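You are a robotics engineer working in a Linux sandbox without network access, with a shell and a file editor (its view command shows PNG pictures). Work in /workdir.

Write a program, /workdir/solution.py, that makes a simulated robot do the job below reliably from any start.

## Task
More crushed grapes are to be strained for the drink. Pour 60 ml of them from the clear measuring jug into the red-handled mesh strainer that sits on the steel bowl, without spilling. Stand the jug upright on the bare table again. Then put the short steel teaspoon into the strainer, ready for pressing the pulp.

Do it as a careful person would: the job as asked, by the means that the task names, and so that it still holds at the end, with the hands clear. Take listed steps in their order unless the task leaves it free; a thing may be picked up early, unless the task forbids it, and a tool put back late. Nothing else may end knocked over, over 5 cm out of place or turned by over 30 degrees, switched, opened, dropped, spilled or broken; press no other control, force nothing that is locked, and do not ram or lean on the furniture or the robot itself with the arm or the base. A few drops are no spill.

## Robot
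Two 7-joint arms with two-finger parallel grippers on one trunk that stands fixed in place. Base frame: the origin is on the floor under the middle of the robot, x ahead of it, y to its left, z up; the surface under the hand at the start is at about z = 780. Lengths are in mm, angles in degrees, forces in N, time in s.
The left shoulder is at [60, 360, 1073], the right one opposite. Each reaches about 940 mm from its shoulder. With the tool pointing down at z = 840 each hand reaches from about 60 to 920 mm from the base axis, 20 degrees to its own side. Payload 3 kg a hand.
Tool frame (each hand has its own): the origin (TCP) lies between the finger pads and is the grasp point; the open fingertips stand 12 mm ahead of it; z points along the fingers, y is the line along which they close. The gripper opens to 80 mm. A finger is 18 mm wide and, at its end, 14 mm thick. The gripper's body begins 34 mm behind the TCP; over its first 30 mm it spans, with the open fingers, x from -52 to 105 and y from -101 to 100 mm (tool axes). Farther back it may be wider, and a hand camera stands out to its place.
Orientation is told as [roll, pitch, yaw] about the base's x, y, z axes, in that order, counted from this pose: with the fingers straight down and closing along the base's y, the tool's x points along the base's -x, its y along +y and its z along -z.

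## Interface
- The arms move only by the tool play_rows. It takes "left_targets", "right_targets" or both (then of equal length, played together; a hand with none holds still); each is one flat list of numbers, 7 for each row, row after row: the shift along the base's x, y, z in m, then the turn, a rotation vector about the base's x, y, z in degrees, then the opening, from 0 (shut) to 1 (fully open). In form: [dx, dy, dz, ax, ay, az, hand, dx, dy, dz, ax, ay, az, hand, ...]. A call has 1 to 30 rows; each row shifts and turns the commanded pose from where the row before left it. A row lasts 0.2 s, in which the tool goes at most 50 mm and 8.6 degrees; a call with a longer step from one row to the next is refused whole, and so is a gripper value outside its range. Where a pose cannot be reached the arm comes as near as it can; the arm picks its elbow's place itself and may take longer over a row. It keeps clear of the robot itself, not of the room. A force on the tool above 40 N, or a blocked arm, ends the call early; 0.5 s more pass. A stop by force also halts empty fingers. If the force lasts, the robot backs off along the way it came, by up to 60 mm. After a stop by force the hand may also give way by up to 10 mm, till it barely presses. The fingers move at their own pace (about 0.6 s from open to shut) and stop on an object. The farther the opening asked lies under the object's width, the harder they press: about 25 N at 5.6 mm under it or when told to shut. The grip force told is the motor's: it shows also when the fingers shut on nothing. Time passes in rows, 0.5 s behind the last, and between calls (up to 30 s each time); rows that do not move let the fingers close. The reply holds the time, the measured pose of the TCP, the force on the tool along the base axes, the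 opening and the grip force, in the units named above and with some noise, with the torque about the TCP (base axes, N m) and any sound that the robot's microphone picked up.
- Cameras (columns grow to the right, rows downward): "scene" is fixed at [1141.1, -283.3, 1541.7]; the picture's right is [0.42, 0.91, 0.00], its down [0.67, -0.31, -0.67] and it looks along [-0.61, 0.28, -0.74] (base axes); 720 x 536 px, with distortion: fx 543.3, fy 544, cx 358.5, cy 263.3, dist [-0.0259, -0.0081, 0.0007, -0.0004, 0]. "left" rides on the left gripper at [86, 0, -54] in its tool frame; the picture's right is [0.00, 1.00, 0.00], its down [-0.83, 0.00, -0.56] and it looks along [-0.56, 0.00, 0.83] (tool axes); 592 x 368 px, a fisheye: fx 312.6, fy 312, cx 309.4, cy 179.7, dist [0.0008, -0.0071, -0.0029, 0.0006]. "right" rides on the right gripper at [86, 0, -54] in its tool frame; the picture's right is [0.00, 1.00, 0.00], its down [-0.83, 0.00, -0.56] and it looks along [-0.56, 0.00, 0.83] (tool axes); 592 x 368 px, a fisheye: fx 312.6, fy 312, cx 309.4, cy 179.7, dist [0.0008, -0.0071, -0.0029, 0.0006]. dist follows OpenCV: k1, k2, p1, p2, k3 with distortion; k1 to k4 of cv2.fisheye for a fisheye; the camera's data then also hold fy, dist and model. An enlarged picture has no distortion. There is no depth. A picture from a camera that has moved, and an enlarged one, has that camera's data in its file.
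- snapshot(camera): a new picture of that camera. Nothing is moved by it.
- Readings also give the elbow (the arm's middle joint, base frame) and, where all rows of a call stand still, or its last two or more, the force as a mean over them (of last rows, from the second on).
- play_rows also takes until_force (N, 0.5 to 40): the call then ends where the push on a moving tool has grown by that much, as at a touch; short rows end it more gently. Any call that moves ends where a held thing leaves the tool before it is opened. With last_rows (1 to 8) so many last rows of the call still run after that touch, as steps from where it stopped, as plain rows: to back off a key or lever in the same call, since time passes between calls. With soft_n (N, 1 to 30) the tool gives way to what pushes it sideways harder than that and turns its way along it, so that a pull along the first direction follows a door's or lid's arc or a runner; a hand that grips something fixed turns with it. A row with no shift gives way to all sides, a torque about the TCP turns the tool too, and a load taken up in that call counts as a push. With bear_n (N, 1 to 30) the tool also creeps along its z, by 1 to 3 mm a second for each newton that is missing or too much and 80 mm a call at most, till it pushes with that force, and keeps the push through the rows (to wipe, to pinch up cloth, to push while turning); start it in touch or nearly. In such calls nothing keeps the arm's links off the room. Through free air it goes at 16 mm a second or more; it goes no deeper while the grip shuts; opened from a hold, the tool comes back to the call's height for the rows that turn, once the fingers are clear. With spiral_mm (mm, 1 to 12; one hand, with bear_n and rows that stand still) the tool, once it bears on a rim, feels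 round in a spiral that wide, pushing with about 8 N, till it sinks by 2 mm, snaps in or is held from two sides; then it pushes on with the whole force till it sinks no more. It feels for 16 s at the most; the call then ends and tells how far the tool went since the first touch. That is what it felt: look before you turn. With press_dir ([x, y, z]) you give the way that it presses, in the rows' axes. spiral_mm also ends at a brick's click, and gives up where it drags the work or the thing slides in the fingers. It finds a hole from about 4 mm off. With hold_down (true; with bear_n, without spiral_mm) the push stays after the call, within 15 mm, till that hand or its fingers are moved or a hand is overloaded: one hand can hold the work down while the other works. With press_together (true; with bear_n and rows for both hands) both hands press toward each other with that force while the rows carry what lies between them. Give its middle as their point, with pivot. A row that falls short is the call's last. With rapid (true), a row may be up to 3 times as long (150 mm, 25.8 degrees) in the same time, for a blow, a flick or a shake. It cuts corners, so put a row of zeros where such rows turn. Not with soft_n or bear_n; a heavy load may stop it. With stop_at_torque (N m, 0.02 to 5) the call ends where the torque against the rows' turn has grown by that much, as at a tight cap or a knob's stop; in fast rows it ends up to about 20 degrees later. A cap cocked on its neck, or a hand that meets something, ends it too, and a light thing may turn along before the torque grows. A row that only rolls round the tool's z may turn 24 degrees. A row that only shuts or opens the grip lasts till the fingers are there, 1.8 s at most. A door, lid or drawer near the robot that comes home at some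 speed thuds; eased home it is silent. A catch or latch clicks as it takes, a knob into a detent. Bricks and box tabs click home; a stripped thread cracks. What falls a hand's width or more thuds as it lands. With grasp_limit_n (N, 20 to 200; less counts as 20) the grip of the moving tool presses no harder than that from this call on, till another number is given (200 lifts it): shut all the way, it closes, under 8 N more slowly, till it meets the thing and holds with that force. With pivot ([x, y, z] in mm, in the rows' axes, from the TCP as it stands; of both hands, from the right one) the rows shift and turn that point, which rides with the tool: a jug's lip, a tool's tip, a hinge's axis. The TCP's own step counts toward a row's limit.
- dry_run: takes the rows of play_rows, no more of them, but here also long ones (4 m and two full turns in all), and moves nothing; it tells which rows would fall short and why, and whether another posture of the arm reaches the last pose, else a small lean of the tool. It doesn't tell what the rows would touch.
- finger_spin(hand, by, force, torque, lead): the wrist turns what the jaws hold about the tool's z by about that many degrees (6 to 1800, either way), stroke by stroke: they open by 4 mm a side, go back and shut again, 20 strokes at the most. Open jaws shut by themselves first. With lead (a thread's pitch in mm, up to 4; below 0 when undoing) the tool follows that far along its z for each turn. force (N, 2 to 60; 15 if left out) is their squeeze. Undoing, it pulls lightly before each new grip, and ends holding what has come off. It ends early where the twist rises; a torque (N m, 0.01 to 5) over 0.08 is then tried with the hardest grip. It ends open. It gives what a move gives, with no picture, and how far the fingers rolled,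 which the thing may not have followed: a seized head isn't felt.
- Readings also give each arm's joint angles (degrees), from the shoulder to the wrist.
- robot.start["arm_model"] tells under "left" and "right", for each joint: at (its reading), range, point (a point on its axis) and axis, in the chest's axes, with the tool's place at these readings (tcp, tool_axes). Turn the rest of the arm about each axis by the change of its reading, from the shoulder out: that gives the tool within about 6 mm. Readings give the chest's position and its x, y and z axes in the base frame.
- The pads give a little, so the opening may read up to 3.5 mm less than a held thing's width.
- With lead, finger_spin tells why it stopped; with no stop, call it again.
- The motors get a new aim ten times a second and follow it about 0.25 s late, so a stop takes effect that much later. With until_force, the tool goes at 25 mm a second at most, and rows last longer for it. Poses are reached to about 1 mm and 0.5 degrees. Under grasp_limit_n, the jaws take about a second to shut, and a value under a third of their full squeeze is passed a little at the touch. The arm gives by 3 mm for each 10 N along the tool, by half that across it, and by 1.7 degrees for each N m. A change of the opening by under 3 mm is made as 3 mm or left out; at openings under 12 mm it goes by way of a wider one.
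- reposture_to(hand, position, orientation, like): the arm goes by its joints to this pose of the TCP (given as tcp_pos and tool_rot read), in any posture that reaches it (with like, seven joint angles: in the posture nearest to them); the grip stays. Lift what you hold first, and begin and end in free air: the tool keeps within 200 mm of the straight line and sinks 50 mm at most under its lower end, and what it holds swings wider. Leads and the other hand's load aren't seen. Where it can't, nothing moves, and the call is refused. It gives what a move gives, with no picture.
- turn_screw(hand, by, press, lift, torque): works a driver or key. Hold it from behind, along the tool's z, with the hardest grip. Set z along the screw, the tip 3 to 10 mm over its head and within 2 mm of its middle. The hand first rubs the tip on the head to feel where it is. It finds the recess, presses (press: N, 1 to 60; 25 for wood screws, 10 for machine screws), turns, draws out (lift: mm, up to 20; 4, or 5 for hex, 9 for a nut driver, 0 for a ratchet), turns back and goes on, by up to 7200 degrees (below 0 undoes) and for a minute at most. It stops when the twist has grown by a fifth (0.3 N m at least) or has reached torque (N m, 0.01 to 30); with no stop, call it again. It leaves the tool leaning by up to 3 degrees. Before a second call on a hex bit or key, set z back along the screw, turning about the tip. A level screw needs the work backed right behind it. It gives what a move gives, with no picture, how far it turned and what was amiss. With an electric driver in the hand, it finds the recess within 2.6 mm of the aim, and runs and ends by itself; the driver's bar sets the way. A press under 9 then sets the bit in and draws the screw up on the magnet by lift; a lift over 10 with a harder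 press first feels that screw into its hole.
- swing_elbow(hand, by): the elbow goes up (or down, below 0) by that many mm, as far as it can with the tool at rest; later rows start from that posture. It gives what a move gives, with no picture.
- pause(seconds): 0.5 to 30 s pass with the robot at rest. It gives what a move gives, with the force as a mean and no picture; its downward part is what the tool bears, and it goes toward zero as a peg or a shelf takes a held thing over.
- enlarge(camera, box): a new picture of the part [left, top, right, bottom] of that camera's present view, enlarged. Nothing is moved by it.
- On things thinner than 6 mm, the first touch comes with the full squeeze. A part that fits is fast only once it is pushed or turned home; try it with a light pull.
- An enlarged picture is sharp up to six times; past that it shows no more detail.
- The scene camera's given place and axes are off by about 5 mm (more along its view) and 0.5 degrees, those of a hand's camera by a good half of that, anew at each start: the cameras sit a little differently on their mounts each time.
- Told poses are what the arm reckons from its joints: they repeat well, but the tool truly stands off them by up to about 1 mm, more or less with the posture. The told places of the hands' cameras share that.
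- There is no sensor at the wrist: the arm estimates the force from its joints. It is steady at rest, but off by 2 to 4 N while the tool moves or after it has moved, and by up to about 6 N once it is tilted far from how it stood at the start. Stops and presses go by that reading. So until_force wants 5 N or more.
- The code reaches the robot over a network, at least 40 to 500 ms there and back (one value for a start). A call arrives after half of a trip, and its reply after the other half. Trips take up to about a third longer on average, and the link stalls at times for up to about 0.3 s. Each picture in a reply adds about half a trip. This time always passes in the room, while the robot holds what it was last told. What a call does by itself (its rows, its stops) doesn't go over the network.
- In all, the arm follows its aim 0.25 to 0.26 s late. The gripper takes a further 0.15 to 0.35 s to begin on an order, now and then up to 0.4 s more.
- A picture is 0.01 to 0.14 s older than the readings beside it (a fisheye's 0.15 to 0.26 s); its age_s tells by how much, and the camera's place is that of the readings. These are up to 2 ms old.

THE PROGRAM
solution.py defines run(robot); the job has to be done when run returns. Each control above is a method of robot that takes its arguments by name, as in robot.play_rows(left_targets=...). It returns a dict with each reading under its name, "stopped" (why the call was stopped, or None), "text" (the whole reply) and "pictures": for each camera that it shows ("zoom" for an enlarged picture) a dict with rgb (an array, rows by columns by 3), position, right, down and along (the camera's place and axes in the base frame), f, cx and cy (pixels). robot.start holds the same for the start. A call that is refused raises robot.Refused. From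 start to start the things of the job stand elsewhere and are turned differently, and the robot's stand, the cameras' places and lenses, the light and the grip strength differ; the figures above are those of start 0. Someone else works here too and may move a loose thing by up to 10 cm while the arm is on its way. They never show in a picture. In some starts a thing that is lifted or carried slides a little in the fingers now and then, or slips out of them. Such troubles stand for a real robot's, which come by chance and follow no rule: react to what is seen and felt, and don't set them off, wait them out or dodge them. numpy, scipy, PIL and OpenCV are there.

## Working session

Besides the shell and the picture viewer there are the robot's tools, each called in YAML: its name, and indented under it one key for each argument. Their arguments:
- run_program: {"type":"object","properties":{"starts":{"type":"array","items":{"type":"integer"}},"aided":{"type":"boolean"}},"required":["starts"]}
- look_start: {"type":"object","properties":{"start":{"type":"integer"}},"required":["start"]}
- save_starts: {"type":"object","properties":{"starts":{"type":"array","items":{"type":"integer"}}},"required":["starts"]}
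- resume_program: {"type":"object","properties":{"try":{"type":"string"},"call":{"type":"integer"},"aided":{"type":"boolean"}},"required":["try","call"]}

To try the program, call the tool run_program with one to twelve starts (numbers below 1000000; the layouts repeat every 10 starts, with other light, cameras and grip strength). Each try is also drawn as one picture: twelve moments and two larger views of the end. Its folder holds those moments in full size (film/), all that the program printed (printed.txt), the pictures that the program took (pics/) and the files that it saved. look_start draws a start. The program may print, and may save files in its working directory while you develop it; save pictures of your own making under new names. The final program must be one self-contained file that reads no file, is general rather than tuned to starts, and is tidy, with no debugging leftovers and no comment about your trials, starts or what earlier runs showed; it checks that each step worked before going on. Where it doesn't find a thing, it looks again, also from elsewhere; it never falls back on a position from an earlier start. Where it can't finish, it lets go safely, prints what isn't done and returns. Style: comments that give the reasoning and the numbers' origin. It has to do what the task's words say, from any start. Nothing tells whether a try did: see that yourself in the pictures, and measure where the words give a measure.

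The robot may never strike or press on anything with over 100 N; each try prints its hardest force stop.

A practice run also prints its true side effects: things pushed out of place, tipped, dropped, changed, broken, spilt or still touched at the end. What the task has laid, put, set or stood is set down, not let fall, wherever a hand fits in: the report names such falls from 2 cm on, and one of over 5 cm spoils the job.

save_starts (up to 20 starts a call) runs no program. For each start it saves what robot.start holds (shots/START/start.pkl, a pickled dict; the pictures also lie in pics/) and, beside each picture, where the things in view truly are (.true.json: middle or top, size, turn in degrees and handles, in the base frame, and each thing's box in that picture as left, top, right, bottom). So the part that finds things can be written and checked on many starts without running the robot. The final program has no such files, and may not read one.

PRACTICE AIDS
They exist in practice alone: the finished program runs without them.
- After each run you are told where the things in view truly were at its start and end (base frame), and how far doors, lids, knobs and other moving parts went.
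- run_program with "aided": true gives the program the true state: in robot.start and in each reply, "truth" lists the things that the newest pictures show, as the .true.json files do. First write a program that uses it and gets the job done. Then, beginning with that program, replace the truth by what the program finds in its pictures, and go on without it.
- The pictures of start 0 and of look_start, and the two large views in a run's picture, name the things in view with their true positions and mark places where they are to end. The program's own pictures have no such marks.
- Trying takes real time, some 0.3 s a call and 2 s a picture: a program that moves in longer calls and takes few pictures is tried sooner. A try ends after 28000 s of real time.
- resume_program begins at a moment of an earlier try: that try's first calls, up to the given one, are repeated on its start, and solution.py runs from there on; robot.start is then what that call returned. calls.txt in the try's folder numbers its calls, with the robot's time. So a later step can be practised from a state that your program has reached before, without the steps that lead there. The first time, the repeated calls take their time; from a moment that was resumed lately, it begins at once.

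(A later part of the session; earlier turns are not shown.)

```bash
cd /workdir && cat src/g_job.py src/h_run.py
```

```text
# ----------------------------------------------------------------- grasps
# A grasp is the tool's pose in the frame of the thing.

PINCH_OPENING = 30.0   # leaves 12 mm a side around the jug's wall or the spoon's handle
HOVER = 130.0          # from this far off a grasp, the hand camera takes in the whole thing
CARRY_HEIGHT = STRAINER.height + 55   # of the jug's foot, which still clears the strainer after a slide


def jug_grasp(angle, lean):
    """A pinch of the wall (2.8 mm thick, 3.6 degrees of taper) from above, at that angle from the handle.

    It is as deep as the palm allows, which begins 34 mm behind the TCP and is 40 mm thick.
    """
    z = JUG.TOP + 1.5 - 34 * np.cos(np.radians(lean)) + 20 * np.sin(np.radians(lean))
    return turn('z', angle) @ shift(JUG.radius(z) - 1.4, 0, z) @ turn('y', 3.6) @ turn('z', 90) @ DOWN @ turn('y', -lean)


def spoon_grasp(lean):
    """A pinch of the handle where it arches over the table, with the lower corner of the fingertips 1 mm up."""
    return shift(73, 0, 1) @ DOWN @ turn('y', lean) @ shift(9, 0, -12)


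def pouring(centre, heading, tilt):
    """The jug's pose with its lip 6 mm short of the strainer's middle and 32 mm up, or as high as its foot needs."""
    foot = carry(turn('y', -tilt), JUG.foot - JUG.LIP)[:, 2].min()
    return shift(*centre) @ turn('z', heading + 180) @ shift(6, 0, max(32, 22 - foot)) @ turn('y', -tilt) @ shift(*-JUG.LIP)


def spoon_in(centre, heading):
    """The spoon with its bowl in the middle of the pulp and its handle 5 mm over the rim, pointing along heading."""
    return shift(*centre) @ turn('z', heading) @ shift(STRAINER.RADIUS, 0, 8) @ turn('y', -15) @ shift(-72, 0, -5)


class Load:
    """A thing between the fingers."""

    def __init__(self, kitchen, arm, thing, grasp):
        self.kitchen, self.arm, self.thing = kitchen, arm, thing
        self.grasp = self.first_grasp = grasp

    @property
    def held(self):
        return self.arm.width > 1

    def go(self, path, speed):
        self.arm.go(path, speed)
        if not self.held:
            raise Setback(f'the {self.thing.name} is not in the fingers')


class HeldJug(Load):
    """The jug, whose scale lies right before the hand camera and shows any slide in the fingers."""

    def __init__(self, kitchen, arm, grasp):
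        super().__init__(kitchen, arm, JUG, grasp)
        # The jug still stands where it was gripped, so what is off now is the camera's place.
        span = np.arange(-10, 11, 2)
        _, error = self._match(lambda sets: shift(*sets.T), grid(span, span, span), (2, 2, 2))
        self.camera_error = shift(*error)

    def _match(self, change, trials, step):
        view, tool = self.kitchen.snapshot(self.arm.name), self.arm.pose
        return best_fit(lambda sets, width: JUG.scale_score(view, tool @ change(sets) @ inv(self.first_grasp), width),
                        trials, step, (5, 4, 4, 3, 3))

    def track(self):
        """Bring the grasp up to date, and return how far the jug has slid. The wall can move only along the pads."""
        def slid(sets):
            x, z, pivot = np.transpose(sets)
            return shift(x, 0, z) @ turn('y', pivot)
        trials = grid(np.arange(-24, 25, 3), np.arange(-6, 43, 3), np.arange(-20, 21, 4))
        score, best = self._match(lambda sets: self.camera_error @ slid(sets), trials, (3, 3, 4))
        if score < 0.25 or best[1] > 32:   # it hangs askew, by its very rim
            best = (0, 40, 0)
        grasp = self.first_grasp @ inv(slid(best))
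        move, rotation = difference(self.grasp, grasp)
        if norm(move) > 5 or norm(rotation) > 3:   # less is the scatter of the fit
            self.grasp = grasp
        return best[1]

    def check(self, limit=24):
        """The pinch is 40 mm deep, and some 16 of them are needed to keep the level jug from prying it open."""
        if self.track() > limit:
            raise Setback('the jug has slid in the fingers')

    def carry(self, goal):
        """Bring the jug over the goal, keeping its foot at CARRY_HEIGHT or more."""
        def raised(tool):
            foot = carry(tool @ inv(self.grasp), JUG.foot)[:, 2].min()
            return shift(z=max(0, CARRY_HEIGHT - foot)) @ tool
        lift, way = self.arm.plan([raised(self.arm.pose), raised(goal @ self.grasp)])[1]
        self.go(line(self.arm.pose, lift[-1], *GENTLE) + [raised(tool) for tool in way], LADEN)

    def set_down(self, place):
        """Lower the jug upright till the table is felt twice at one height; one stop may be a stray reading."""
        for height in (50, 25):
            self.track()
            height = min(height, (self.arm.pose @ inv(self.grasp))[2, 3] - TABLE + 5)
            self.go([shift(z=height) @ place @ self.grasp], GENTLE)
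        last = np.inf
        while self.arm.feel(shift(z=self.first_grasp[2, 3] - self.grasp[2, 3] - 12) @ place @ self.grasp):
            if self.arm.pose[2, 3] > last - 4:
                self.kitchen.places[JUG] = place
                return
            last = self.arm.pose[2, 3]
        raise Setback('the jug does not come to rest on the table')


class HeldSpoon(Load):

    def __init__(self, kitchen, arm, grasp):
        super().__init__(kitchen, arm, SPOON, grasp)

    def track(self):
        """The stain, right under the hand camera, shows how far the spoon has slid along itself."""
        view, spoon = self.kitchen.snapshot(self.arm.name), self.arm.pose @ inv(self.first_grasp)
        trials = grid(np.arange(-30, 31, 2), np.arange(-6, 7, 2), np.arange(-9, 7, 3))
        score, move = best_fit(lambda sets, width: SPOON.stain_score(view, spoon @ shift(*sets.T), width),
                               trials, (2, 2, 3), (4, 3, 2.5, 2.5))
        if score < 0.4:
            raise Setback('the teaspoon does not sit in the fingers as it should')
        self.grasp = shift(-move[0]) @ self.first_grasp


# ---------------------------------------------------------------- the job

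class Job:

    def __init__(self, robot):
        self.readings = dict(robot.start)
        self.arms = self.left, self.right = [Arm(robot, name, self.readings) for name in ('left', 'right')]
        self.kitchen = Kitchen(robot, self.arms)
        self.load = None
        self.jug_lifts = 0
        self.spoon_lifted = False
        self.first_level = None   # ml in the strainer before the pour
        self.poured = 0.0

    def other(self, arm):
        return self.right if arm is self.left else self.left

    def nearer_first(self, point):
        return sorted(self.arms, key=lambda arm: norm(arm.shoulder - point))

    def release(self):
        """Open the fingers around what rests already, and draw them straight up."""
        arm = self.load.arm
        arm.grip(PINCH_OPENING)
        self.load = None
        arm.rise()

    def let_go(self):
        """Put what is held back on the table, and take the hands away."""
        if self.load and self.load.held and self.load.thing is JUG:
            self.return_jug()
        elif self.load and self.load.held:
            self.return_spoon()
        elif self.load:
            self.kitchen.places.pop(self.load.thing, None)
            self.release()
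        self.step_back()

    def step_back(self):
        """Take both hands up and out to their sides, the lower one first."""
        for arm in sorted(self.arms, key=lambda arm: arm.pose[2, 3]):
            arm.stand_by(np.array([700, 0, TABLE]))

    # -- the jug

    def plan_pour(self, jug):
        """The room to the joint limits, the grasp and the heading of the best way to pour.

        The left hand pinches the wall next to the handle: there the scale faces its camera, and the tilted
        jug hangs from it with the mouth free. Its wrist tilts the jug best about square to the arm.
        """
        centre, ways = origin(self.kitchen.find(STRAINER)), []
        for lean in (12, 22):
            grasp = jug_grasp(-33.75, lean)
            reach = self.left.plan([jug @ grasp @ shift(z=-HOVER), jug @ grasp,
                                    shift(z=CARRY_HEIGHT - TABLE) @ jug @ grasp])[0]
            room, heading = max((self.left.plan([pouring(centre, h, tilt) @ grasp for tilt in (45, 75, 105)])[0], h)
                                for h in bearing(centre - self.left.shoulder) + np.array([100, 110]))
            ways.append((min(reach, room, 8), grasp, heading))
        return max(ways, key=lambda way: way[0])

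    def take_jug(self, arm, grasp):
        self.other(arm).stand_by(origin(self.kitchen.find(STRAINER)))
        arm.opening = PINCH_OPENING
        jug = self.kitchen.find(JUG)
        for distance, speed in ((HOVER, BRISK), (60, LADEN)):   # at 60 the fingertips are just over the rim
            arm.move(jug @ grasp @ shift(z=-distance), speed=speed)
            jug = self.kitchen.confirm(JUG, [arm.name])
        stopped = arm.play([jug @ grasp], (5, 1), until_force=8)
        if stopped and norm(difference(arm.pose, jug @ grasp)[0]) > 5:
            raise Setback('the fingers met something on their way around the wall of the jug')
        grasp = inv(jug) @ arm.pose
        arm.grip(0)
        self.load = HeldJug(self.kitchen, arm, grasp)
        if not 1 < arm.width < 8:
            self.release()
            raise Setback('the fingers did not close on the wall of the jug')

    def turn_jug(self):
        """Turn the jug where it stands, by another part of its wall, till the pouring grasp is within reach."""
        jug = self.kitchen.find(JUG)
        for yaw in (40, -40, 80, -80, 120, -120, 160, -160):
            if self.plan_pour(jug @ turn('z', yaw))[0] < 8:
                continue
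            swing = turn('z', np.linspace(0, yaw, abs(yaw) // 10 + 1))
            for arm, angle in itertools.product(self.arms, (-78.75, 33.75, 78.75, -123.75, 123.75)):
                grasp = jug_grasp(angle, 12)
                if arm.plan([jug @ grasp @ shift(z=-HOVER), *jug @ swing @ grasp])[0] >= 8:
                    self.take_jug(arm, grasp)
                    poses = self.kitchen.find(JUG) @ swing
                    self.load.go([*shift(z=3) @ poses, poses[-1]] @ self.load.grasp, GENTLE)
                    self.kitchen.places[JUG] = poses[-1]
                    return self.release()
        raise Impasse('the jug is out of reach')

    def return_jug(self):
        jug, home = self.load, self.kitchen.find(JUG)
        helper = self.other(jug.arm)
        helper.stand_by(origin(home))
        place = home
        if norm(origin(jug.arm.pose @ inv(jug.grasp) - home)[:2]) > 60:   # else it has hung over its place all along
            places = self.kitchen.bare_places(home, [helper.name, 'scene'])[:30]
            place = next((pose for pose in places if jug.arm.plan([pose @ jug.grasp])[0] >= 0), home)
            jug.track()
            jug.carry(place)
        jug.set_down(place)
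        self.release()

    def pour(self):
        kitchen = self.kitchen
        room, grasp, heading = self.plan_pour(kitchen.find(JUG))
        if room < 3:
            self.turn_jug()
            room, grasp, heading = self.plan_pour(kitchen.find(JUG))
        self.take_jug(self.left, grasp)
        jug = self.load
        self.jug_lifts += 1
        for height in (50, CARRY_HEIGHT - TABLE):
            jug.go([shift(z=height) @ kitchen.find(JUG) @ jug.grasp], GENTLE)
            jug.check(8 if self.jug_lifts <= 3 else 24)   # here, over its place, a fresh grip costs little
        centre = origin(kitchen.confirm(STRAINER, ['right', 'scene'], trust=0.3))
        jug.carry(pouring(centre, heading, 45))
        jug.check()
        jug.go([pouring(centre, heading, tilt) @ jug.grasp for tilt in (45, 50, 55, 60)], GENTLE)
        # From low down and 45 degrees to the side, the right camera sees past the jug to the strainer's far wall.
        self.right.move(viewpoint(centre, 380, heading - 45, 32))
        self.dose(origin(kitchen.confirm(STRAINER, ['right'], trust=0.5)), heading, 60)

    def dose(self, centre, heading, tilt):
        """Tilt the jug bit by bit till the level in the strainer has risen by AMOUNT, and tilt it back."""
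        jug = self.load
        view = self.kitchen.close_up('right', centre, 75)
        gauge = Gauge(view, origin(STRAINER.fit(view, centre)[1]))

        def tip(by, speed=GENTLE):
            nonlocal tilt
            tilts = np.linspace(tilt, tilt + by, int(abs(by) / 5) + 2)[1:]
            tilt += by
            jug.go([pouring(centre, heading, t) @ jug.grasp for t in tilts], speed)

        def level():
            for _ in range(2):
                volume = gauge.read(self.kitchen.close_up('right', gauge.centre, 70))
                if volume is not None:
                    return volume
            raise Setback('the level in the strainer does not show')

        if self.first_level is None:
            self.first_level = np.median([level() for _ in range(3)])
        else:
            self.poured = level() - self.first_level
        while self.poured < AMOUNT - 4:
            before, rate, coming = self.poured, 0.0, 0.0
            try:
                while self.poured + coming < AMOUNT:
                    if tilt > 120:
                        raise Impasse('no more comes out of the jug')
                    then, earlier = self.readings['time'], self.poured
                    if self.poured < before + 3:
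                        jug.check(28)
                        tip(4 if tilt < 75 else 2 if before < AMOUNT / 2 else 1)
                    else:   # a degree frees some 8 ml, which the thick pulp takes seconds to deliver
                        tip(1 if rate < 2 else 0)
                    self.poured = level() - self.first_level
                    interval = self.readings['time'] - then
                    rate = (self.poured - earlier) / interval
                    # Still to come: the stream in the air, a second's flow while the jug tilts back,
                    # and half a look's, so that the stop is as often early as late.
                    coming = 2 + rate * (0.8 + interval / 2)
            finally:
                tip(-20, LADEN)
            self.poured = np.median([level() for _ in range(3)]) - self.first_level
        jug.track()
        tip(45 - tilt)
        print(f'Poured {self.poured:.0f} ml.')

    def stand_jug(self):
        """The outline that is fitted is that of an upright jug on the table, so finding it checks the step."""
        if self.load:
            self.return_jug()
            self.left.stand_by(origin(self.kitchen.find(JUG)))
            self.kitchen.confirm(JUG, ['left', 'right', 'scene'], trust=0.5)
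        self.kitchen.find(JUG)

    # -- the spoon

    def plan_spoon(self):
        """The arm, the grasp, the handle's heading in the strainer, and the spoon's stations on its way there."""
        self.kitchen.find(JUG)
        spoon, strainer = self.kitchen.find(SPOON), self.kitchen.find(STRAINER)
        centre, ways = origin(strainer), []
        # The hand does its turning before it comes within 260 mm of the strainer.
        away = (origin(spoon) - centre) * [1, 1, 0]
        away *= min(1, 260 / norm(away))
        # Beyond 240 mm on the other side, the other arm is in the way.
        arms = [arm for arm in self.nearer_first(origin(spoon)) if (spoon @ spoon_grasp(0))[1, 3] * arm.side > -240]
        # 105 mm up the spoon clears the strainer, 185 mm up the jug as well.
        for height, lean, arm, offset in itertools.product((105, 185), (20, 30, 8), arms, (30, 15, 45, 0, 60)):
            grasp, heading = spoon_grasp(lean), bearing(arm.shoulder - centre) + offset * arm.side
            if abs(wrap(heading - bearing(strainer[:3, 0]))) < 28:   # the fingers need room beside the red handle
                continue
            goal = spoon_in(centre, heading)
            above = shift(z=TABLE + height - goal[2, 3]) @ goal
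            stations = np.array([shift(z=HOVER) @ spoon, spoon, shift(z=height) @ spoon, shift(*away) @ above, above, goal])
            room, legs = arm.plan(list(stations @ grasp))
            if room >= 0 and self.kitchen.clear(sum(legs[1:-1], [])):
                ways.append((room, arm, grasp, heading, stations[2:5]))
                if room >= 15:
                    break
        if not ways:
            raise Setback('no hand can get at the teaspoon')
        return max(ways, key=lambda way: way[0])[1:]

    def take_spoon(self, arm, grasp):
        self.other(arm).stand_by(origin(self.kitchen.find(STRAINER)))
        arm.opening = PINCH_OPENING
        spoon = self.kitchen.find(SPOON)
        arm.move(shift(z=CLEAR_HEIGHT - TABLE) @ spoon @ grasp)
        for height in (HOVER, 30):
            arm.move(shift(z=height) @ spoon @ grasp, speed=LADEN)
            spoon = self.kitchen.confirm(SPOON, [arm.name])
        # The handle is just 7 mm high, so the fingertips feel for the table and close 1 mm over it.
        arm.go([shift(z=12) @ spoon @ grasp], GENTLE)
        arm.feel(shift(z=-8) @ spoon @ grasp)
        arm.go([shift(z=1) @ arm.pose], GENTLE)
        arm.grip(0)
        self.load = HeldSpoon(self.kitchen, arm, grasp)
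        if not 2 < arm.width < 12:
            self.release()
            raise Setback('the fingers did not close on the handle of the teaspoon')

    def return_spoon(self):
        arm, home = self.load.arm, self.kitchen.find(SPOON) @ self.load.grasp
        arm.rise()
        arm.move(shift(z=CLEAR_HEIGHT - TABLE) @ home, shift(z=30) @ home, speed=LADEN)
        arm.feel(home)
        self.release()

    def spoon_is_in(self):
        """Take the hands away and look; only steeply, since from low down the rim passes for the spoon's neck."""
        centre = origin(self.kitchen.find(STRAINER))
        self.step_back()
        arm = self.nearer_first(centre)[0]
        for camera in ('scene', arm.name):
            if camera == arm.name:
                arm.move(viewpoint(centre, 300, bearing(centre - arm.shoulder), 50))
            view = self.kitchen.close_up(camera, centre, 130)
            if SPOON.neck_score(view, STRAINER.fit(view, centre)[1]) > 0.42:
                return True
        return False

    def lay_spoon(self):
        # A spoon that left the fingers early may well have come to lie in the strainer.
        if self.spoon_lifted and self.spoon_is_in():
            return
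        arm, grasp, heading, (lifted, halt, above) = self.plan_spoon()
        self.take_spoon(arm, grasp)
        spoon, self.spoon_lifted = self.load, True
        spoon.go([shift(z=lifted[2, 3] - TABLE) @ arm.pose], GENTLE)
        spoon.go(arm.plan([halt @ grasp, above @ grasp])[1][0], LADEN)
        spoon.track()
        centre = origin(self.kitchen.confirm(STRAINER, [self.other(arm).name, 'scene'], trust=0.2))
        goal = spoon_in(centre, heading) @ spoon.grasp
        spoon.go([above @ grasp, shift(z=15) @ goal], LADEN)
        arm.feel(goal)
        self.release()
        del self.kitchen.places[SPOON]
        if not self.spoon_is_in():
            raise Setback('the teaspoon is not seen in the strainer')

def persist(robot, step, tries, recover=None):
    """Try a step till it works, with a recovery between the tries."""
    for k in range(tries):
        try:
            if k and recover:
                recover()
            return step()
        except (Setback, robot.Refused) as trouble:
            print(f'Setback: {trouble}.')
    raise Impasse(f'{tries} tries failed')


def run(robot):
    job = Job(robot)
    steps = [(f'pour {AMOUNT:.0f} ml into the strainer', job.pour),
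             ('stand the jug on the bare table', job.stand_jug),
             ('put the teaspoon into the strainer', job.lay_spoon)]
    try:
        while steps:
            persist(robot, steps[0][1], 8, job.let_go)
            steps.pop(0)
    except Impasse as reason:
        print(f'Giving up, with {job.poured:.0f} ml poured: {reason}.')
    try:
        persist(robot, job.let_go, 3)
    except Impasse:
        steps.append(('take the hands clear', None))
    print('Not done: ' + '; '.join(name for name, _ in steps) + '.' if steps else 'Done.')
```

```bash
cd /workdir && cat src/c_view.py src/d_things.py src/e_gauge.py src/f_kitchen.py
```

```text
# --------------------------------------------------------------- pictures

# Weights on log(R, G, B). The last two rows sum to 0, so they don't change with the brightness;
# the second is about 0 on brown wood and high on anything stained by grapes.
LAYERS = np.float32([[0.33, 0.33, 0.33], [0.35, -1, 0.65], [1, -0.6, -0.4]])
GREY, PURPLE, RED = range(3)


def curve(points):
    """An outline: points with their tangents. Closed ones run anticlockwise."""
    return np.stack([points, unit(np.gradient(points, axis=0))]).astype(np.float32)


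def grid(*axes):
    """All combinations of the axes' values, along the last dimension."""
    return np.stack(np.meshgrid(*axes, indexing='ij'), -1)


class View:
    """A picture with its camera, which can be read at points in space."""

    def __init__(self, picture):
        self.picture = picture
        axes = [picture[name] for name in ('right', 'down', 'along')]
        self.camera = compose(picture['position'], Rotation.from_matrix(axes).inv())
        self.eye = origin(self.camera)
        self.size = np.array(picture['rgb'].shape[1::-1])
        # Logarithms make contrasts independent of the light; the 25 tames the grain in the dark.
        self.layers = np.log(picture['rgb'].astype(np.float32) + 25) @ LAYERS.T

    def pixels(self, points, camera=None):
        camera = np.float32(self.camera if camera is None else camera)
        x, y, z = np.moveaxis((np.float32(points) - origin(camera)) @ camera[:3, :3], -1, 0)
        lens, k = self.picture, self.picture.get('dist')
        if lens.get('model') == 'fisheye':
            radius = np.hypot(x, y) + 1e-6
            angle = np.arctan2(radius, z)
            scale = angle * np.polyval(np.float32([*k[::-1], 1]), angle * angle) / radius
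            u, v = x * scale, y * scale
        else:
            u, v = x / np.maximum(z, 1), y / np.maximum(z, 1)
            if k is not None:
                square = np.minimum(u * u + v * v, 2)   # the polynomial folds back far outside the picture
                scale = np.polyval(np.float32([k[4], k[1], k[0], 1]), square)
                u, v = (u * scale + 2 * k[2] * u * v + k[3] * (square + 2 * u * u),
                        v * scale + 2 * k[3] * u * v + k[2] * (square + 2 * v * v))
        return np.float32(np.stack([lens['cx'] + lens['f'] * u, lens['cy'] + lens.get('fy', lens['f']) * v], -1))

    def read(self, points, blur=0.0):
        """The layers (first dimension) at the points, blurred by so many mm; NaN outside the picture."""
        layers = self.layers
        if blur:
            distance = norm(points.reshape(-1, 3)[::7].mean(0) - self.eye)
            layers = cv2.GaussianBlur(layers, (0, 0), max(0.6, blur * self.picture['f'] / distance))
        pixels = self.pixels(points).reshape(-1, points.shape[-2], 2)
        values = cv2.remap(layers, pixels, None, cv2.INTER_LINEAR, borderValue=(np.nan,) * 3)
        return np.moveaxis(values.reshape(points.shape), -1, 0)

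    def across(self, points, tangents):
        """Unit vectors square to a curve and to the line of sight; seen from above, they point out of an outline."""
        return unit(np.cross(points - np.float32(self.eye), tangents))

    def probe(self, poses, outline, width):
        """The layers at width mm inside an outline, on it and as far outside it, for a stack of poses."""
        points, tangents = outline[:, None] @ np.swapaxes(np.float32(poses[:, :3, :3]), 1, 2)
        points += origin(poses)[:, None]
        side = width * self.across(points, tangents)
        return np.swapaxes(self.read(np.stack([points - side, points, points + side]), width / 2.5), 0, 1)


def share(contrast, typical):
    """About the share of an outline's points that show a contrast; a few glaring ones can't outvote the rest."""
    return np.nan_to_num(np.tanh(contrast / typical)).mean(-1)


def all_of(*scores):
    """A mean in which the weakest part counts twice, since a thing that only looks alike lacks some part."""
    return (sum(scores) + np.min(scores, 0)) / (len(scores) + 1)


def best_fit(score, trials, step, widths, rivals=1):
    """The highest score(parameter sets, width), and the parameters that give it.

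    The trials are scored with the first, widest probe. The best few that are no neighbours (the rivals)
    are then refined on ever finer grids of 5 values a parameter, with ever narrower probes.
    """
    def scores(sets, width):
        return np.concatenate([score(part, width) for part in np.array_split(sets, len(sets) // 2000 + 1)])

    trials = trials.reshape(-1, len(step))
    coarse, fits = scores(trials, widths[0]), []
    around = np.array(list(itertools.product((0, -1, 1, -2, 2), repeat=len(step)))) * step
    for _ in range(rivals):
        best = trials[coarse.argmax()]
        coarse[(abs(trials - best) / step).max(1) < 1.5] = -np.inf
        for k, width in enumerate(widths[1:], 1):
            sets = best + around * 0.6 ** k
            fine = scores(sets, width)
            best = sets[fine.argmax()]
        fits.append((fine.max(), best))
    return max(fits, key=lambda fit: fit[0])


# ----------------------------------------------------------------- things
# The sizes below are those of the utensils, measured in enlarged pictures.

def pan_shape(points, margin, radius, handle, top):
    """Which points lie within margin of a round body with a handle, 30 mm wide, along x."""
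    x, y, z = np.moveaxis(points, -1, 0)
    distance = np.minimum(np.hypot(x, y) - radius, np.hypot(x - np.clip(x, 0, handle - 15), y) - 15)
    return (distance < margin) & (z < top + margin)


class Thing:
    """A utensil. Its origin lies at a patch that grapes have coloured, and its x runs toward its handle.

    Each has a height (of the origin, at rest), a patch (radius, height over the origin), an extent
    (height over the origin and radius of a ball that holds it) and a score that is 1 for a perfect fit.
    Its pass_mark lies between what it scores and what other things in a kitchen do.
    """

    def candidates(self, views):
        """The places, likeliest first, where the views show a purple patch of the right size."""
        radius, rise = self.patch
        cell = radius / 5
        # The part of the table that the hands can reach.
        plane = grid(np.arange(200, 1000, cell), np.arange(-650, 700, cell), self.height)[:, :, 0]
        total = 0
        for view in views:
            purple = view.read(plane + rise * UP, cell)[PURPLE]
            # The second highest of eight values around the patch, as the handle may take one.
            ring = np.sort([np.roll(purple, np.rint(step[:2]).astype(int), (0, 1))
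                            for step in polar(8, np.arange(0, 360, 45))], 0)[-2]
            middle = cv2.blur(np.nan_to_num(purple, nan=-1), (7, 7))
            total = total + np.sqrt(np.fmax(middle - ring, 0))   # the root favours what several views agree on
        total = cv2.blur(total, (3, 3))
        peaks = (total == cv2.dilate(total, np.ones((15, 15)))) & (total > 0)
        return plane[peaks][np.argsort(-total[peaks])]

    def fit(self, view, near):
        """The score and pose of the best fit within 24 mm of a place, at any yaw.

        A camera's place is off by some mm, so the fit may leave the thing's height along the line of sight,
        at a small cost.
        """
        middle = near + self.extent[0] * UP
        sight = unit(middle - view.eye)

        def poses(sets):
            x, y, farther, yaw = sets.T
            return shift(x, y, self.height) @ shift(*np.multiply.outer(sight, farther)) @ turn('z', yaw)

        def score(sets, width):
            return self.score(view, poses(sets), width) - (sets[:, 2] * sight[2] / 60) ** 2

        span = np.arange(-24, 25, 3)
        depths = (-8, 0, 8) if norm(middle - view.eye) < 300 else 0   # from afar they all look the same
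        trials = grid(near[0] + span, near[1] + span, depths, np.arange(0, 360, 3))
        value, best = best_fit(score, trials, (3, 3, 8, 3), (3, 2.5, 2, 2, 1.5, 1.5), rivals=10)
        pose = poses(best)
        pose[2, 3] = self.height
        return value, pose


class Jug(Thing):
    name, height, patch, extent, pass_mark = 'jug', TABLE, (50, 15), (75, 130), 0.32
    TOP = 145.0
    LIP = np.array([-71.0, 0.0, 143.0])

    def __init__(self):
        # The spout is two tangents that leave the rim 35 degrees to either side of its tip.
        angle = np.arange(-178, 180, 4)
        flare = np.cos(np.radians(np.maximum(abs(angle) - 145, 0)))
        self.rim = curve(polar(np.minimum(59 / flare, 70.3), angle, self.TOP))
        self.foot = polar(self.radius(0), np.arange(0, 360, 15))
        self.handle = curve(np.array([(68, 0, 133), (80, 0, 132), (91, 0, 126)]
                                     + [(96, 0, z) for z in range(115, 30, -12)]))
        # The red scale (height, from and to what angle, step): long ticks, short ticks and the bolder figures.
        marks = ([(z, -110, -93, 3) for z in (121.6, 95.5, 67, 37)] + [(z, -110, -101, 3) for z in (108.6, 81.4, 52.3)]
                 + [(z, -89, -77, 1) for z in (95.5, 67, 37)] + [(121.6, -89, -67, 1)])
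        self.scale = np.hstack([curve(polar(self.radius(z), np.arange(*angles), z)) for z, *angles in marks])

    def radius(self, z):
        return 50.5 + 9.5 * z / self.TOP

    def fills(self, points, margin):
        return pan_shape(points, margin, radius=71, handle=101, top=self.TOP)

    def scale_score(self, view, poses, width):
        one, on, other = view.probe(poses, self.scale, max(width, 2.5))[:, RED]
        return share(np.maximum(on - np.maximum(one, other), 0), 0.08)

    def score(self, view, poses, width):
        """Clear plastic is a little lighter and less red than the wood behind it; the scale shows on any ground."""
        def sheen(outline, half_width):
            one, on, other = view.probe(poses, outline, half_width)
            ridge = 2 * on - one - other
            return share(ridge[GREY] - ridge[RED], 0.15)
        return (0.45 * sheen(self.rim, width) + 0.1 * sheen(self.handle, 14)
                + 0.45 * self.scale_score(view, poses, width))


class Strainer(Thing):
    name, height, patch, extent, pass_mark = 'strainer', TABLE + 68, (55, -8), (0, 185), 0.38
    RADIUS = 60.0

    def __init__(self):
        self.mouth = curve(polar(self.RADIUS - 3, np.arange(0, 360, 5)))
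        self.grip = curve(polar(np.arange(95, 175, 5), 0, -8))

    def fills(self, points, margin):
        return pan_shape(points, margin, radius=77, handle=190, top=3)   # with the bowl under it

    def score(self, view, poses, width):
        """Dark purple mesh inside a steel rim, and a red grip that points at its middle."""
        inside, _, outside = view.probe(poses, self.mouth, width)
        one, on, other = view.probe(poses, self.grip, 18)[:, RED]
        mesh = 0.6 * share((inside - outside)[PURPLE], 0.08) + 0.4 * share((outside - inside)[GREY], 0.3)
        return all_of(mesh, share(on - np.maximum(one, other), 0.3))


class Spoon(Thing):
    name, height, patch, extent, pass_mark = 'teaspoon', TABLE, (15, 6), (0, 135), 0.45
    # Along the spoon: half its width, and the height of its edge over the table.
    SHAPE = np.array([(-27, 0, 6), (-24, 4, 6), (-15, 8.9, 7), (-5, 11.6, 8), (3, 12, 8.5), (15, 9, 9),
                      (24, 3.4, 10), (33, 2.3, 10), (45, 2.4, 9.5), (58, 3, 8), (72, 3.9, 6.5), (86, 4.8, 4.5),
                      (101, 5.7, 2.5), (110, 4.7, 2.5), (115, 0, 2.5)])

    def __init__(self):
        corners = np.vstack([self.SHAPE * [1, -1, 1], self.SHAPE[-2::-1]])
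        steps = np.arange(0, len(corners) - 1, 1 / 3)
        outline = curve(np.transpose([np.interp(steps, range(len(corners)), column) for column in corners.T]))
        self.bowl, self.handle = outline[:, outline[0, :, 0] < 24], outline[:, outline[0, :, 0] > 30]
        self.stain = curve(polar(1, np.arange(0, 360, 12)) * [23, 9.7, 0] + [-1, 0, 8])

    def edge_score(self, view, poses, width, outline):
        """Steel mirrors the room, so an edge may be light or dark; what also changes along it is just clutter."""
        inside, _, outside = view.probe(poses, outline, 0.65 * width)[:, [GREY, RED]]
        return share((abs(inside - outside) - abs(outside - np.roll(outside, 1, -1))).sum(0), 0.22)

    def stain_score(self, view, poses, width):
        inside, _, outside = view.probe(poses, self.stain, max(width, 2.5))[:, PURPLE]
        return share(inside - outside, 0.08)

    def score(self, view, poses, width):
        return all_of(self.stain_score(view, poses, width), self.edge_score(view, poses, width, self.bowl),
                      self.edge_score(view, poses, width, self.handle))

    def neck_score(self, view, strainer):
        """In the strainer the neck is a grey stripe that slopes by 20 degrees from the rim into the red pulp."""
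        neck = curve(polar(np.arange(-40, -5), 0))

        def score(sets, width):
            heading, skew = sets.T
            poses = strainer @ turn('z', heading) @ shift(Strainer.RADIUS, 0, 3) @ turn('z', skew) @ turn('y', -20)
            one, on, other = view.probe(poses, neck, width)[:, RED]
            return share(np.minimum(one, other) - on, 0.08)
        return best_fit(score, grid(np.arange(0, 360, 2), np.arange(-36, 37, 3)), (2, 3), (5, 5))[0]


JUG, STRAINER, SPOON = Jug(), Strainer(), Spoon()


class Gauge:
    """Reads how much pulp stands in the strainer, from a camera that keeps still.

    Pulp and wet mesh have much the same colour, but the mesh is grainy and the
    pulp smooth. The border between them on the far wall is measured against
    the rim in the same picture, so the camera's exact place doesn't matter.
    """
    HEIGHTS = np.arange(-34, -6, 0.1)   # over the middle of the rim's wire
    RADII = np.interp(HEIGHTS, [-36, -25, -18, -15, -10, -4], [21, 35.5, 43.5, 46.5, 50.8, 55])
    # The factor calibrates that shape against weighed pulp, at 1.08 g a ml.
    VOLUMES = 1.09 * np.cumsum(np.pi * RADII ** 2 * 0.1) / 1000

    def __init__(self, view, centre):
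        self.outward = polar(1, np.arange(0, 360, 0.5))
        along = unit(centre - view.eye)
        right = unit(np.cross(along, UP))
        axes = np.array([right, np.cross(right, along), 3 * along])   # distance shows least
        _, offset = best_fit(lambda sets, width: self._rim_score(view, centre + sets @ axes, width),
                             grid(*[np.arange(-4, 5)] * 3), (1, 1, 1), (1.5, 1, 1, 0.6, 0.6, 0.6))
        self.centre = centre + offset @ axes

    def _sides(self, view, points, normals, width):
        """Brightness and graininess just inside and just outside a ring."""
        grey = view.read(np.stack([points - width * normals, points + width * normals]))[GREY]
        return grey, np.tanh(abs(grey - np.roll(grey, 1, -1)) / 0.08)

    def _rim_score(self, view, centres, width):
        wire = centres[:, None] + 60 * self.outward
        normals = view.across(wire[0], np.cross(UP, self.outward))
        # The wire is 2.3 mm in radius; a collar inside it ends 3.6 mm inward and 3.8 mm down.
        inset = np.maximum(2.3, 3.6 * (normals * self.outward).sum(1) + 3.8 * normals[:, 2])
        grey, grain = self._sides(view, wire - inset[:, None] * normals, normals, width)
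        far = normals[:, 2] > 0
        return share((grain[0] - grain[1])[:, far], 1) + 0.5 * share((grey[1] - grey[0])[:, ~far], 0.8)

    def read(self, view):
        """The ml of pulp over the lowest of HEIGHTS, or None where no border shows."""
        rings = self.centre + self.RADII[:, None, None] * self.outward + self.HEIGHTS[:, None, None] * UP
        _, grain = self._sides(view, rings, view.across(rings, np.cross(UP, self.outward)), 1.4)
        # Only what is seen through the mouth counts.
        through = rings + (view.eye - rings) * (self.centre - rings)[..., 2:] / (view.eye - rings)[..., 2:]
        seen = norm(through - self.centre, axis=-1) < 53
        grain = np.nansum(grain * seen, -1) / np.maximum(seen.sum(-1), 1)
        below, above = gaussian_filter1d(grain, 4.5)   # merges the border with the meniscus, 1 mm from it
        # Grain below a ring weighs more, so that a fleck on the mesh can't pass for the border.
        k = (above - 1.3 * below).argmax()
        return self.VOLUMES[k] if above[k] - below[k] > 0.07 else None


# ---------------------------------------------------------------- looking

class Kitchen:
    """Keeps track of where the things are, with the three cameras."""
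    # What the left hand looks at (x, y), from how far, along what heading and how steeply; the right mirrors it.
    LOOKOUTS = [(500, 220, 520, -12, 66), (680, 170, 470, -25, 58), (480, 120, 430, -45, 58)]
    # Corners of the hand in the tool frame: fingertips, palm, its box, camera, wrist.
    HAND = np.array([(0, -25, 10), (0, 25, 10), (0, -95, -40), (0, -50, -40), (0, 50, -40), (0, 95, -40),
                     (0, -95, -100), (0, 95, -100), (-50, 0, -45), (100, 0, -42), (-40, 0, -140)])

    def __init__(self, robot, arms):
        self.robot, self.arms = robot, {arm.name: arm for arm in arms}
        self.first_views = {name: View(robot.start['pictures'][name]) for name in ('left', 'right', 'scene')}
        self.mounts = {arm.name: inv(arm.pose) @ self.first_views[arm.name].camera for arm in arms}
        self.places = {}

    def snapshot(self, camera):
        return View(self.robot.snapshot(camera=camera)['pictures'][camera])

    def close_up(self, camera, centre, radius):
        """An enlarged view of a ball; the whole view where the ball is outside it or too near to gain by that."""
        lens = self.first_views[camera]
        pose = self.arms[camera].pose @ self.mounts[camera] if camera in self.arms else lens.camera
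        along = unit(centre - origin(pose))
        right = unit(np.cross(along, pose[:3, 1]))
        pixels = lens.pixels(centre + polar(radius, np.arange(0, 360, 30)) @ [right, np.cross(right, along), along], pose)
        low, high = np.clip([pixels.min(0), pixels.max(0)], 0, lens.size).astype(int)
        if (high - low).min() < 40 or norm(centre - origin(pose)) < 1.5 * radius:
            return self.snapshot(camera)
        return View(self.robot.enlarge(camera=camera, box=low.tolist() + high.tolist())['pictures']['zoom'])

    def spot(self, thing, near, cameras):
        """The thing's pose, if it is near that place. One camera after the other is asked, till one is sure."""
        best_score, best_pose = thing.pass_mark, None
        rise, radius = thing.extent
        for camera in cameras:
            score, pose = thing.fit(self.close_up(camera, near + rise * UP, radius), near)
            if score > best_score:
                best_score, best_pose = score, pose
            if score > thing.pass_mark + 0.15:
                break
        return best_pose

    def survey(self, x, y, distance, heading, elevation):
        """Look over the table with both (empty) hands for the things whose place is not known."""
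        for arm in self.arms.values():
            arm.rise()
            arm.opening = 80.0
            arm.move(viewpoint((x, y * arm.side, TABLE), distance, heading * arm.side, elevation))
        views = [self.snapshot(camera) for camera in self.first_views]
        for thing in (STRAINER, JUG, SPOON):
            for near in [] if thing in self.places else thing.candidates(views)[:5]:
                if any(norm((near - origin(self.places[other]))[:2]) < thing.patch[0] + other.patch[0]
                       for other in self.places):
                    continue
                hands = ['left', 'right'] if near[1] > 0 else ['right', 'left']
                pose = self.spot(thing, near, hands + ['scene'])
                if pose is not None:
                    self.places[thing] = pose
                    break

    def find(self, thing):
        lookouts = list(self.LOOKOUTS)
        while thing not in self.places:
            if not lookouts:
                raise Impasse(f'the {thing.name} is nowhere to be seen')
            self.survey(*lookouts.pop(0))
        return self.places[thing]

    def confirm(self, thing, cameras, trust=1.0):
        """Look at a thing again, as someone may have moved it; trust is the weight of the new position."""
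        before = self.places.pop(thing)
        pose = self.spot(thing, origin(before), cameras)
        if pose is None:
            raise Setback(f'the {thing.name} is not where it was')
        self.places[thing] = pose
        move, rotation = difference(before, pose)
        if norm(move) > 20 or norm(rotation) > 15:   # more than two cameras disagree by
            raise Setback(f'the {thing.name} has moved')
        self.places[thing] = shift(*(trust - 1) * move) @ pose
        return self.places[thing]

    def bare_places(self, home, cameras):
        """Poses for the jug within 100 mm of home, the best first.

        Bare wood has no sharp edges, unlike the mat, the table's rim and anything that lies there.
        """
        cell, span = 3, np.arange(-180, 181, 3)
        moves = grid(span, span, 0)[:, :, 0]
        plane = origin(home) + moves
        free = 0
        for camera in cameras:   # an arm may hide the place from one of them
            view = self.close_up(camera, origin(home), 200)
            detail = abs(view.read(plane, 2) - view.read(plane, 6))
            smooth = np.pad(np.uint8(detail[GREY] + 2 * detail[PURPLE] < 0.13), 1)   # the wood's grain is under 0.1
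            free = np.maximum(free, cell * cv2.distanceTransform(smooth, cv2.DIST_L2, 5)[1:-1, 1:-1])
        distance = norm(moves, axis=-1)
        merit = np.minimum(free, JUG.radius(0) + 12) - 0.1 * distance
        if SPOON in self.places:   # leave the hand, 100 mm to either side, room to pick up the spoon
            handle = origin(self.places[SPOON] @ shift(70))
            merit += 0.2 * np.minimum(norm(plane - handle, axis=-1), 220)
        near = (distance <= 100) & (moves % 12 == 0).all(-1)
        return shift(*moves[near][np.argsort(-merit[near])].T) @ home

    def clear(self, path):
        """Whether the hand keeps off the jug and the strainer in all these poses."""
        corners = carry(np.array(path), self.HAND)
        return not any(thing.fills(carry(inv(self.places[thing]), corners), 12).any() for thing in (JUG, STRAINER))
```

```bash
cd /workdir && ls runs | tail -30 && ls dev && cat dev/build.sh dev/hook.py dev/cp.py dev/r5.py dev/ed.py
```

```text
014_start5
014_start8
015_start0
015_start1
015_start10
015_start11
015_start13
015_start20
015_start3
015_start4
016_start107
016_start108
017_start118
017_start124
017_start126
017_start129
018_start126
019_start118
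019_start124
019_start126
019_start129
020_start130
020_start131
020_start132
020_start133
020_start135
020_start137
021_start130
021_start132
021_start149
base.py
build.sh
c_view_old.py
cp.py
d1.py
e1.py
e2.py
e3.py
e4.py
e5.py
e6.py
e7.py
e8.py
e9.py
ed.py
faults.py
hook.py
k1.py
k10.py
k2.py
k3.py
k4.py
k5.py
k6.py
k7.py
k8.py
k9.py
lib.py
mont.py
mt.py
p1.py
p2.py
pr.sh
q1.py
q10.py
q11.py
q12.py
q13.py
q2.py
q3.py
q4.py
q5.py
q6.py
q7.py
q8.py
q9.py
r1.py
r10.py
r11.py
r2.py
r3.py
r4.py
r5.py
r6.py
r7.py
r8.py
r9.py
rect.py
s1.py
s2.py
s3.py
s4.py
s5.py
s6.py
sh.py
t1.py
v1.py
weigh.py
x1.py
x2.py
cd /workdir; cat src/[a-h]_*.py "$@" > solution.py; python -m py_compile solution.py; wc -l solution.py

# ---- practice hook
import pickle,sys,traceback,time
_LOG=[]; _T={}; _J=[]
def _tp(th):
    t=_T.get({'jug':'measuring jug','teaspoon':'teaspoon','strainer':'mesh strainer'}[th.name])
    if not t: return None
    if th is JUG: return shift(*t['centre'][:2],780)@turn('z',t['yaw'])@shift(-15)
    if th is SPOON: return shift(*t['centre'][:2],780)@turn('z',t['yaw'])@shift(-45)
    return shift(*(np.array([*t['centre'][:2],848])-polar(61.5,t['yaw']+270)))@turn('z',t['yaw']+270)
def _who(): return '.'.join(f.name for f in traceback.extract_stack() if hasattr(Job,f.name) or hasattr(Kitchen,f.name) or hasattr(HeldJug,f.name) or f.name=='level')
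def _p(*a): print('#%.0f'%_J[0].readings['time'],*a)
class _R:
    def __init__(s,r): s.r=r; s.start=r.start; s.Refused=r.Refused; s.note(r.start)
    def note(s,r):
        t=r.get('truth') or []; t=t.get('things',t) if isinstance(t,dict) else t
        _T.update({x['name']:x for x in t if x['name'] in ('measuring jug','mesh strainer','teaspoon')})
    def __getattr__(s,n):
        def f(**k):
            r=getattr(s.r,n)(**k); s.note(r)
            if n in('snapshot','enlarge'):
                kind='zoom' if n=='enlarge' else k['camera']
                _LOG.append(dict(tag=_who(),cam=k['camera'],kind=kind,pic=r['pictures'][kind],truth=dict(_T),time=_J[0].readings['time'],pose={a.name:a.pose for a in _J[0].arms}))
            elif r.get('stopped'):
                h='left' if 'left_targets' in k else 'right'; _p('stop',_who(),r['stopped'][:70],r[h+'_tcp_pos'],r[h+'_ft_force'],r[h+'_gripper_width'])
            return r
        return f
def _wrap(c,n,after):
    o=getattr(c,n)
    def f(s,*a,**k):
        r=o(s,*a,**k); after(s,r,*a); return r
    setattr(c,n,f)
def _xy(P): return np.r_[origin(P)[:2],bearing(P[:3,0])].round().astype(int).tolist()
def _fit(s,r,*a):
    t=_tp(s); _LOG[-1]['fit']=(s.name,a[1],r); _p('fit',len(_LOG)-1,s.name,_LOG[-1]['cam'],'%.2f'%r[0],_xy(r[1]),'' if t is None else 'err %s'%_xy(inv(t)@r[1]))
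_wrap(Thing,'fit',_fit)
_wrap(Job,'__init__',lambda s,r,*a:_J.append(s))
_wrap(HeldJug,'_match',lambda s,r,*a:_p('match',len(_LOG)-1,'%.2f'%r[0],r[1].round().astype(int).tolist(),s.arm.width))
_wrap(HeldSpoon,'track',lambda s,r:_p('spoon slide',(origin(s.grasp-s.first_grasp)).round(1),s.arm.width))
_wrap(Gauge,'__init__',lambda s,r,*a:_p('gauge',s.centre.round(1)))
_wrap(Gauge,'read',lambda s,r,*a:print('#%.1f level'%_J[0].readings['time'],'%.1f'%np.degrees(np.arccos((_J[0].left.pose@inv(_J[0].load.grasp))[2,2])),r and round(r,1),'%.2f'%_CL[-1]))
_wrap(Spoon,'neck_score',lambda s,r,*a:_p('neck',len(_LOG)-1,_LOG[-1]['cam'],'%.2f'%r))
_wrap(Job,'plan_pour',lambda s,r,*a:_p('plan_pour room %.0f z %.0f heading %.0f'%(r[0],r[1][2,3],r[2])))
_wrap(Job,'plan_spoon',lambda s,r:_p('plan_spoon',r[0].name,round(r[2])))
_wrap(Kitchen,'bare_places',lambda s,r,*a:_p('bare',origin(r[0]-a[0]).round()))
def _short(s,r,path,*a):
    m,d=map(norm,difference(s.pose,path[-1]))
    if not r and (m>4 or d>2): _p('short',_who(),s.name,round(m),round(d),np.round(s.readings[s.name+'_joint angles']).astype(int).tolist())
_wrap(Arm,'play',_short)
_CL=[]; _gf=gaussian_filter1d
def gaussian_filter1d(g,s):
    b,a=r=_gf(g,s); _CL.append((a-b)[(a-1.3*b).argmax()]); return r
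_run=run
def run(robot):
    t0=time.time()
    try: _main(_R(robot))
    except Exception: print(traceback.format_exc())
    finally: pickle.dump(_LOG,open('log.pkl','wb')); _p('real',round(time.time()-t0),'pics',len(_LOG)); print(' '*2500)
_main=_run
# compact print of logs: cp.py run [kinds]
import sys,glob,re
kinds=sys.argv[2].split(',') if len(sys.argv)>2 else None
for d in sorted(glob.glob('/workdir/runs/'+sys.argv[1].replace('_','_start')+'*')):
    out=[]; last=None
    for l in open(d+'/printed.txt'):
        l=re.sub(r'\s+',' ',l.replace('np.float64','')).replace(', ',',').strip()
        if not l or '^^' in l: continue
        w=l.split(' '); k=w[1] if l[0]=='#' else 'msg'
        if kinds and k not in kinds+['msg']: continue
        if k=='match' and float(w[3])>.55 and max(map(abs,eval(w[4])))<8: continue
        if k=='level' and float(w[2])<80 and last=='level' and w[3]!='None' and float(w[3])<30 and float(w[4])>.12: continue
        if k=='level': s='%.0f°%s'%(float(w[2]),w[3] if w[3]=='None' else '%.0f'%float(w[3]))+('' if float(w[4])>.12 else '(%s)'%w[4])
        elif k=='match': s=w[3][1:]+(w[4] if max(map(abs,eval(w[4])))>4 else '')
        elif k=='fit': s='%s:%s%s%s'%(w[2],w[3][0].upper(),w[4][0],w[5][1:])+(w[-1] if 'err' not in w or max(map(abs,eval(w[-1])))>6 else '')
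        elif k=='stop': s='z'+re.findall(r'([\d.]+)\] ',l)[0]+('' if 'changed by' in l else ' '+l)
        else: s=' '.join(w[2:]) if l[0]=='#' else l[:200]
        out.append(s if k==last and k!='msg' else '\n  '+s+'\n' if k=='msg' else '| %s %s %s'%(w[0][1:].split('.')[0],k,s)); last=k
    print('==',d[14:],' '.join(out))
from lib import *
for name,L in logs(*sys.argv[1:]):
    G0=None; last=None; out=[]
    for i,e in enumerate(L):
        T=e['truth']
        if 'measuring jug' not in T: continue
        if i==0: pass
        P=e.get('pose'); 
        if P is None: print(e.keys()); break
        P=P['left']
        if isinstance(P,tuple): M=np.eye(4); M[:3,:3]=P[1]; M[:3,3]=P[0]; P=M
        c=carry(inv(P),np.array([T['measuring jug']['centre']],float))[0]
        if norm(c)>135: last=None; continue
        if last is None or norm(c-last)>4: out.append('%.0fs %s %s'%(e['time'],e['tag'][-22:],c.round().astype(int).tolist())); last=c
    print(name,' | '.join(out))
def sub(f,a,b):
    import glob
    p=glob.glob('/workdir/src/'+f+'_*.py')[0] if len(f)==1 else f; s=open(p).read(); assert s.count(a)==1,(f,a,s.count(a)); open(p,'w').write(s.replace(a,b))
def cut(f,a,b,new):
    import glob
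    p=glob.glob('/workdir/src/'+f+'_*.py')[0] if len(f)==1 else f; s=open(p).read(); i=s.index(a); j=s.index(b,i) if b else len(s); open(p,'w').write(s[:i]+new+s[j:])
```

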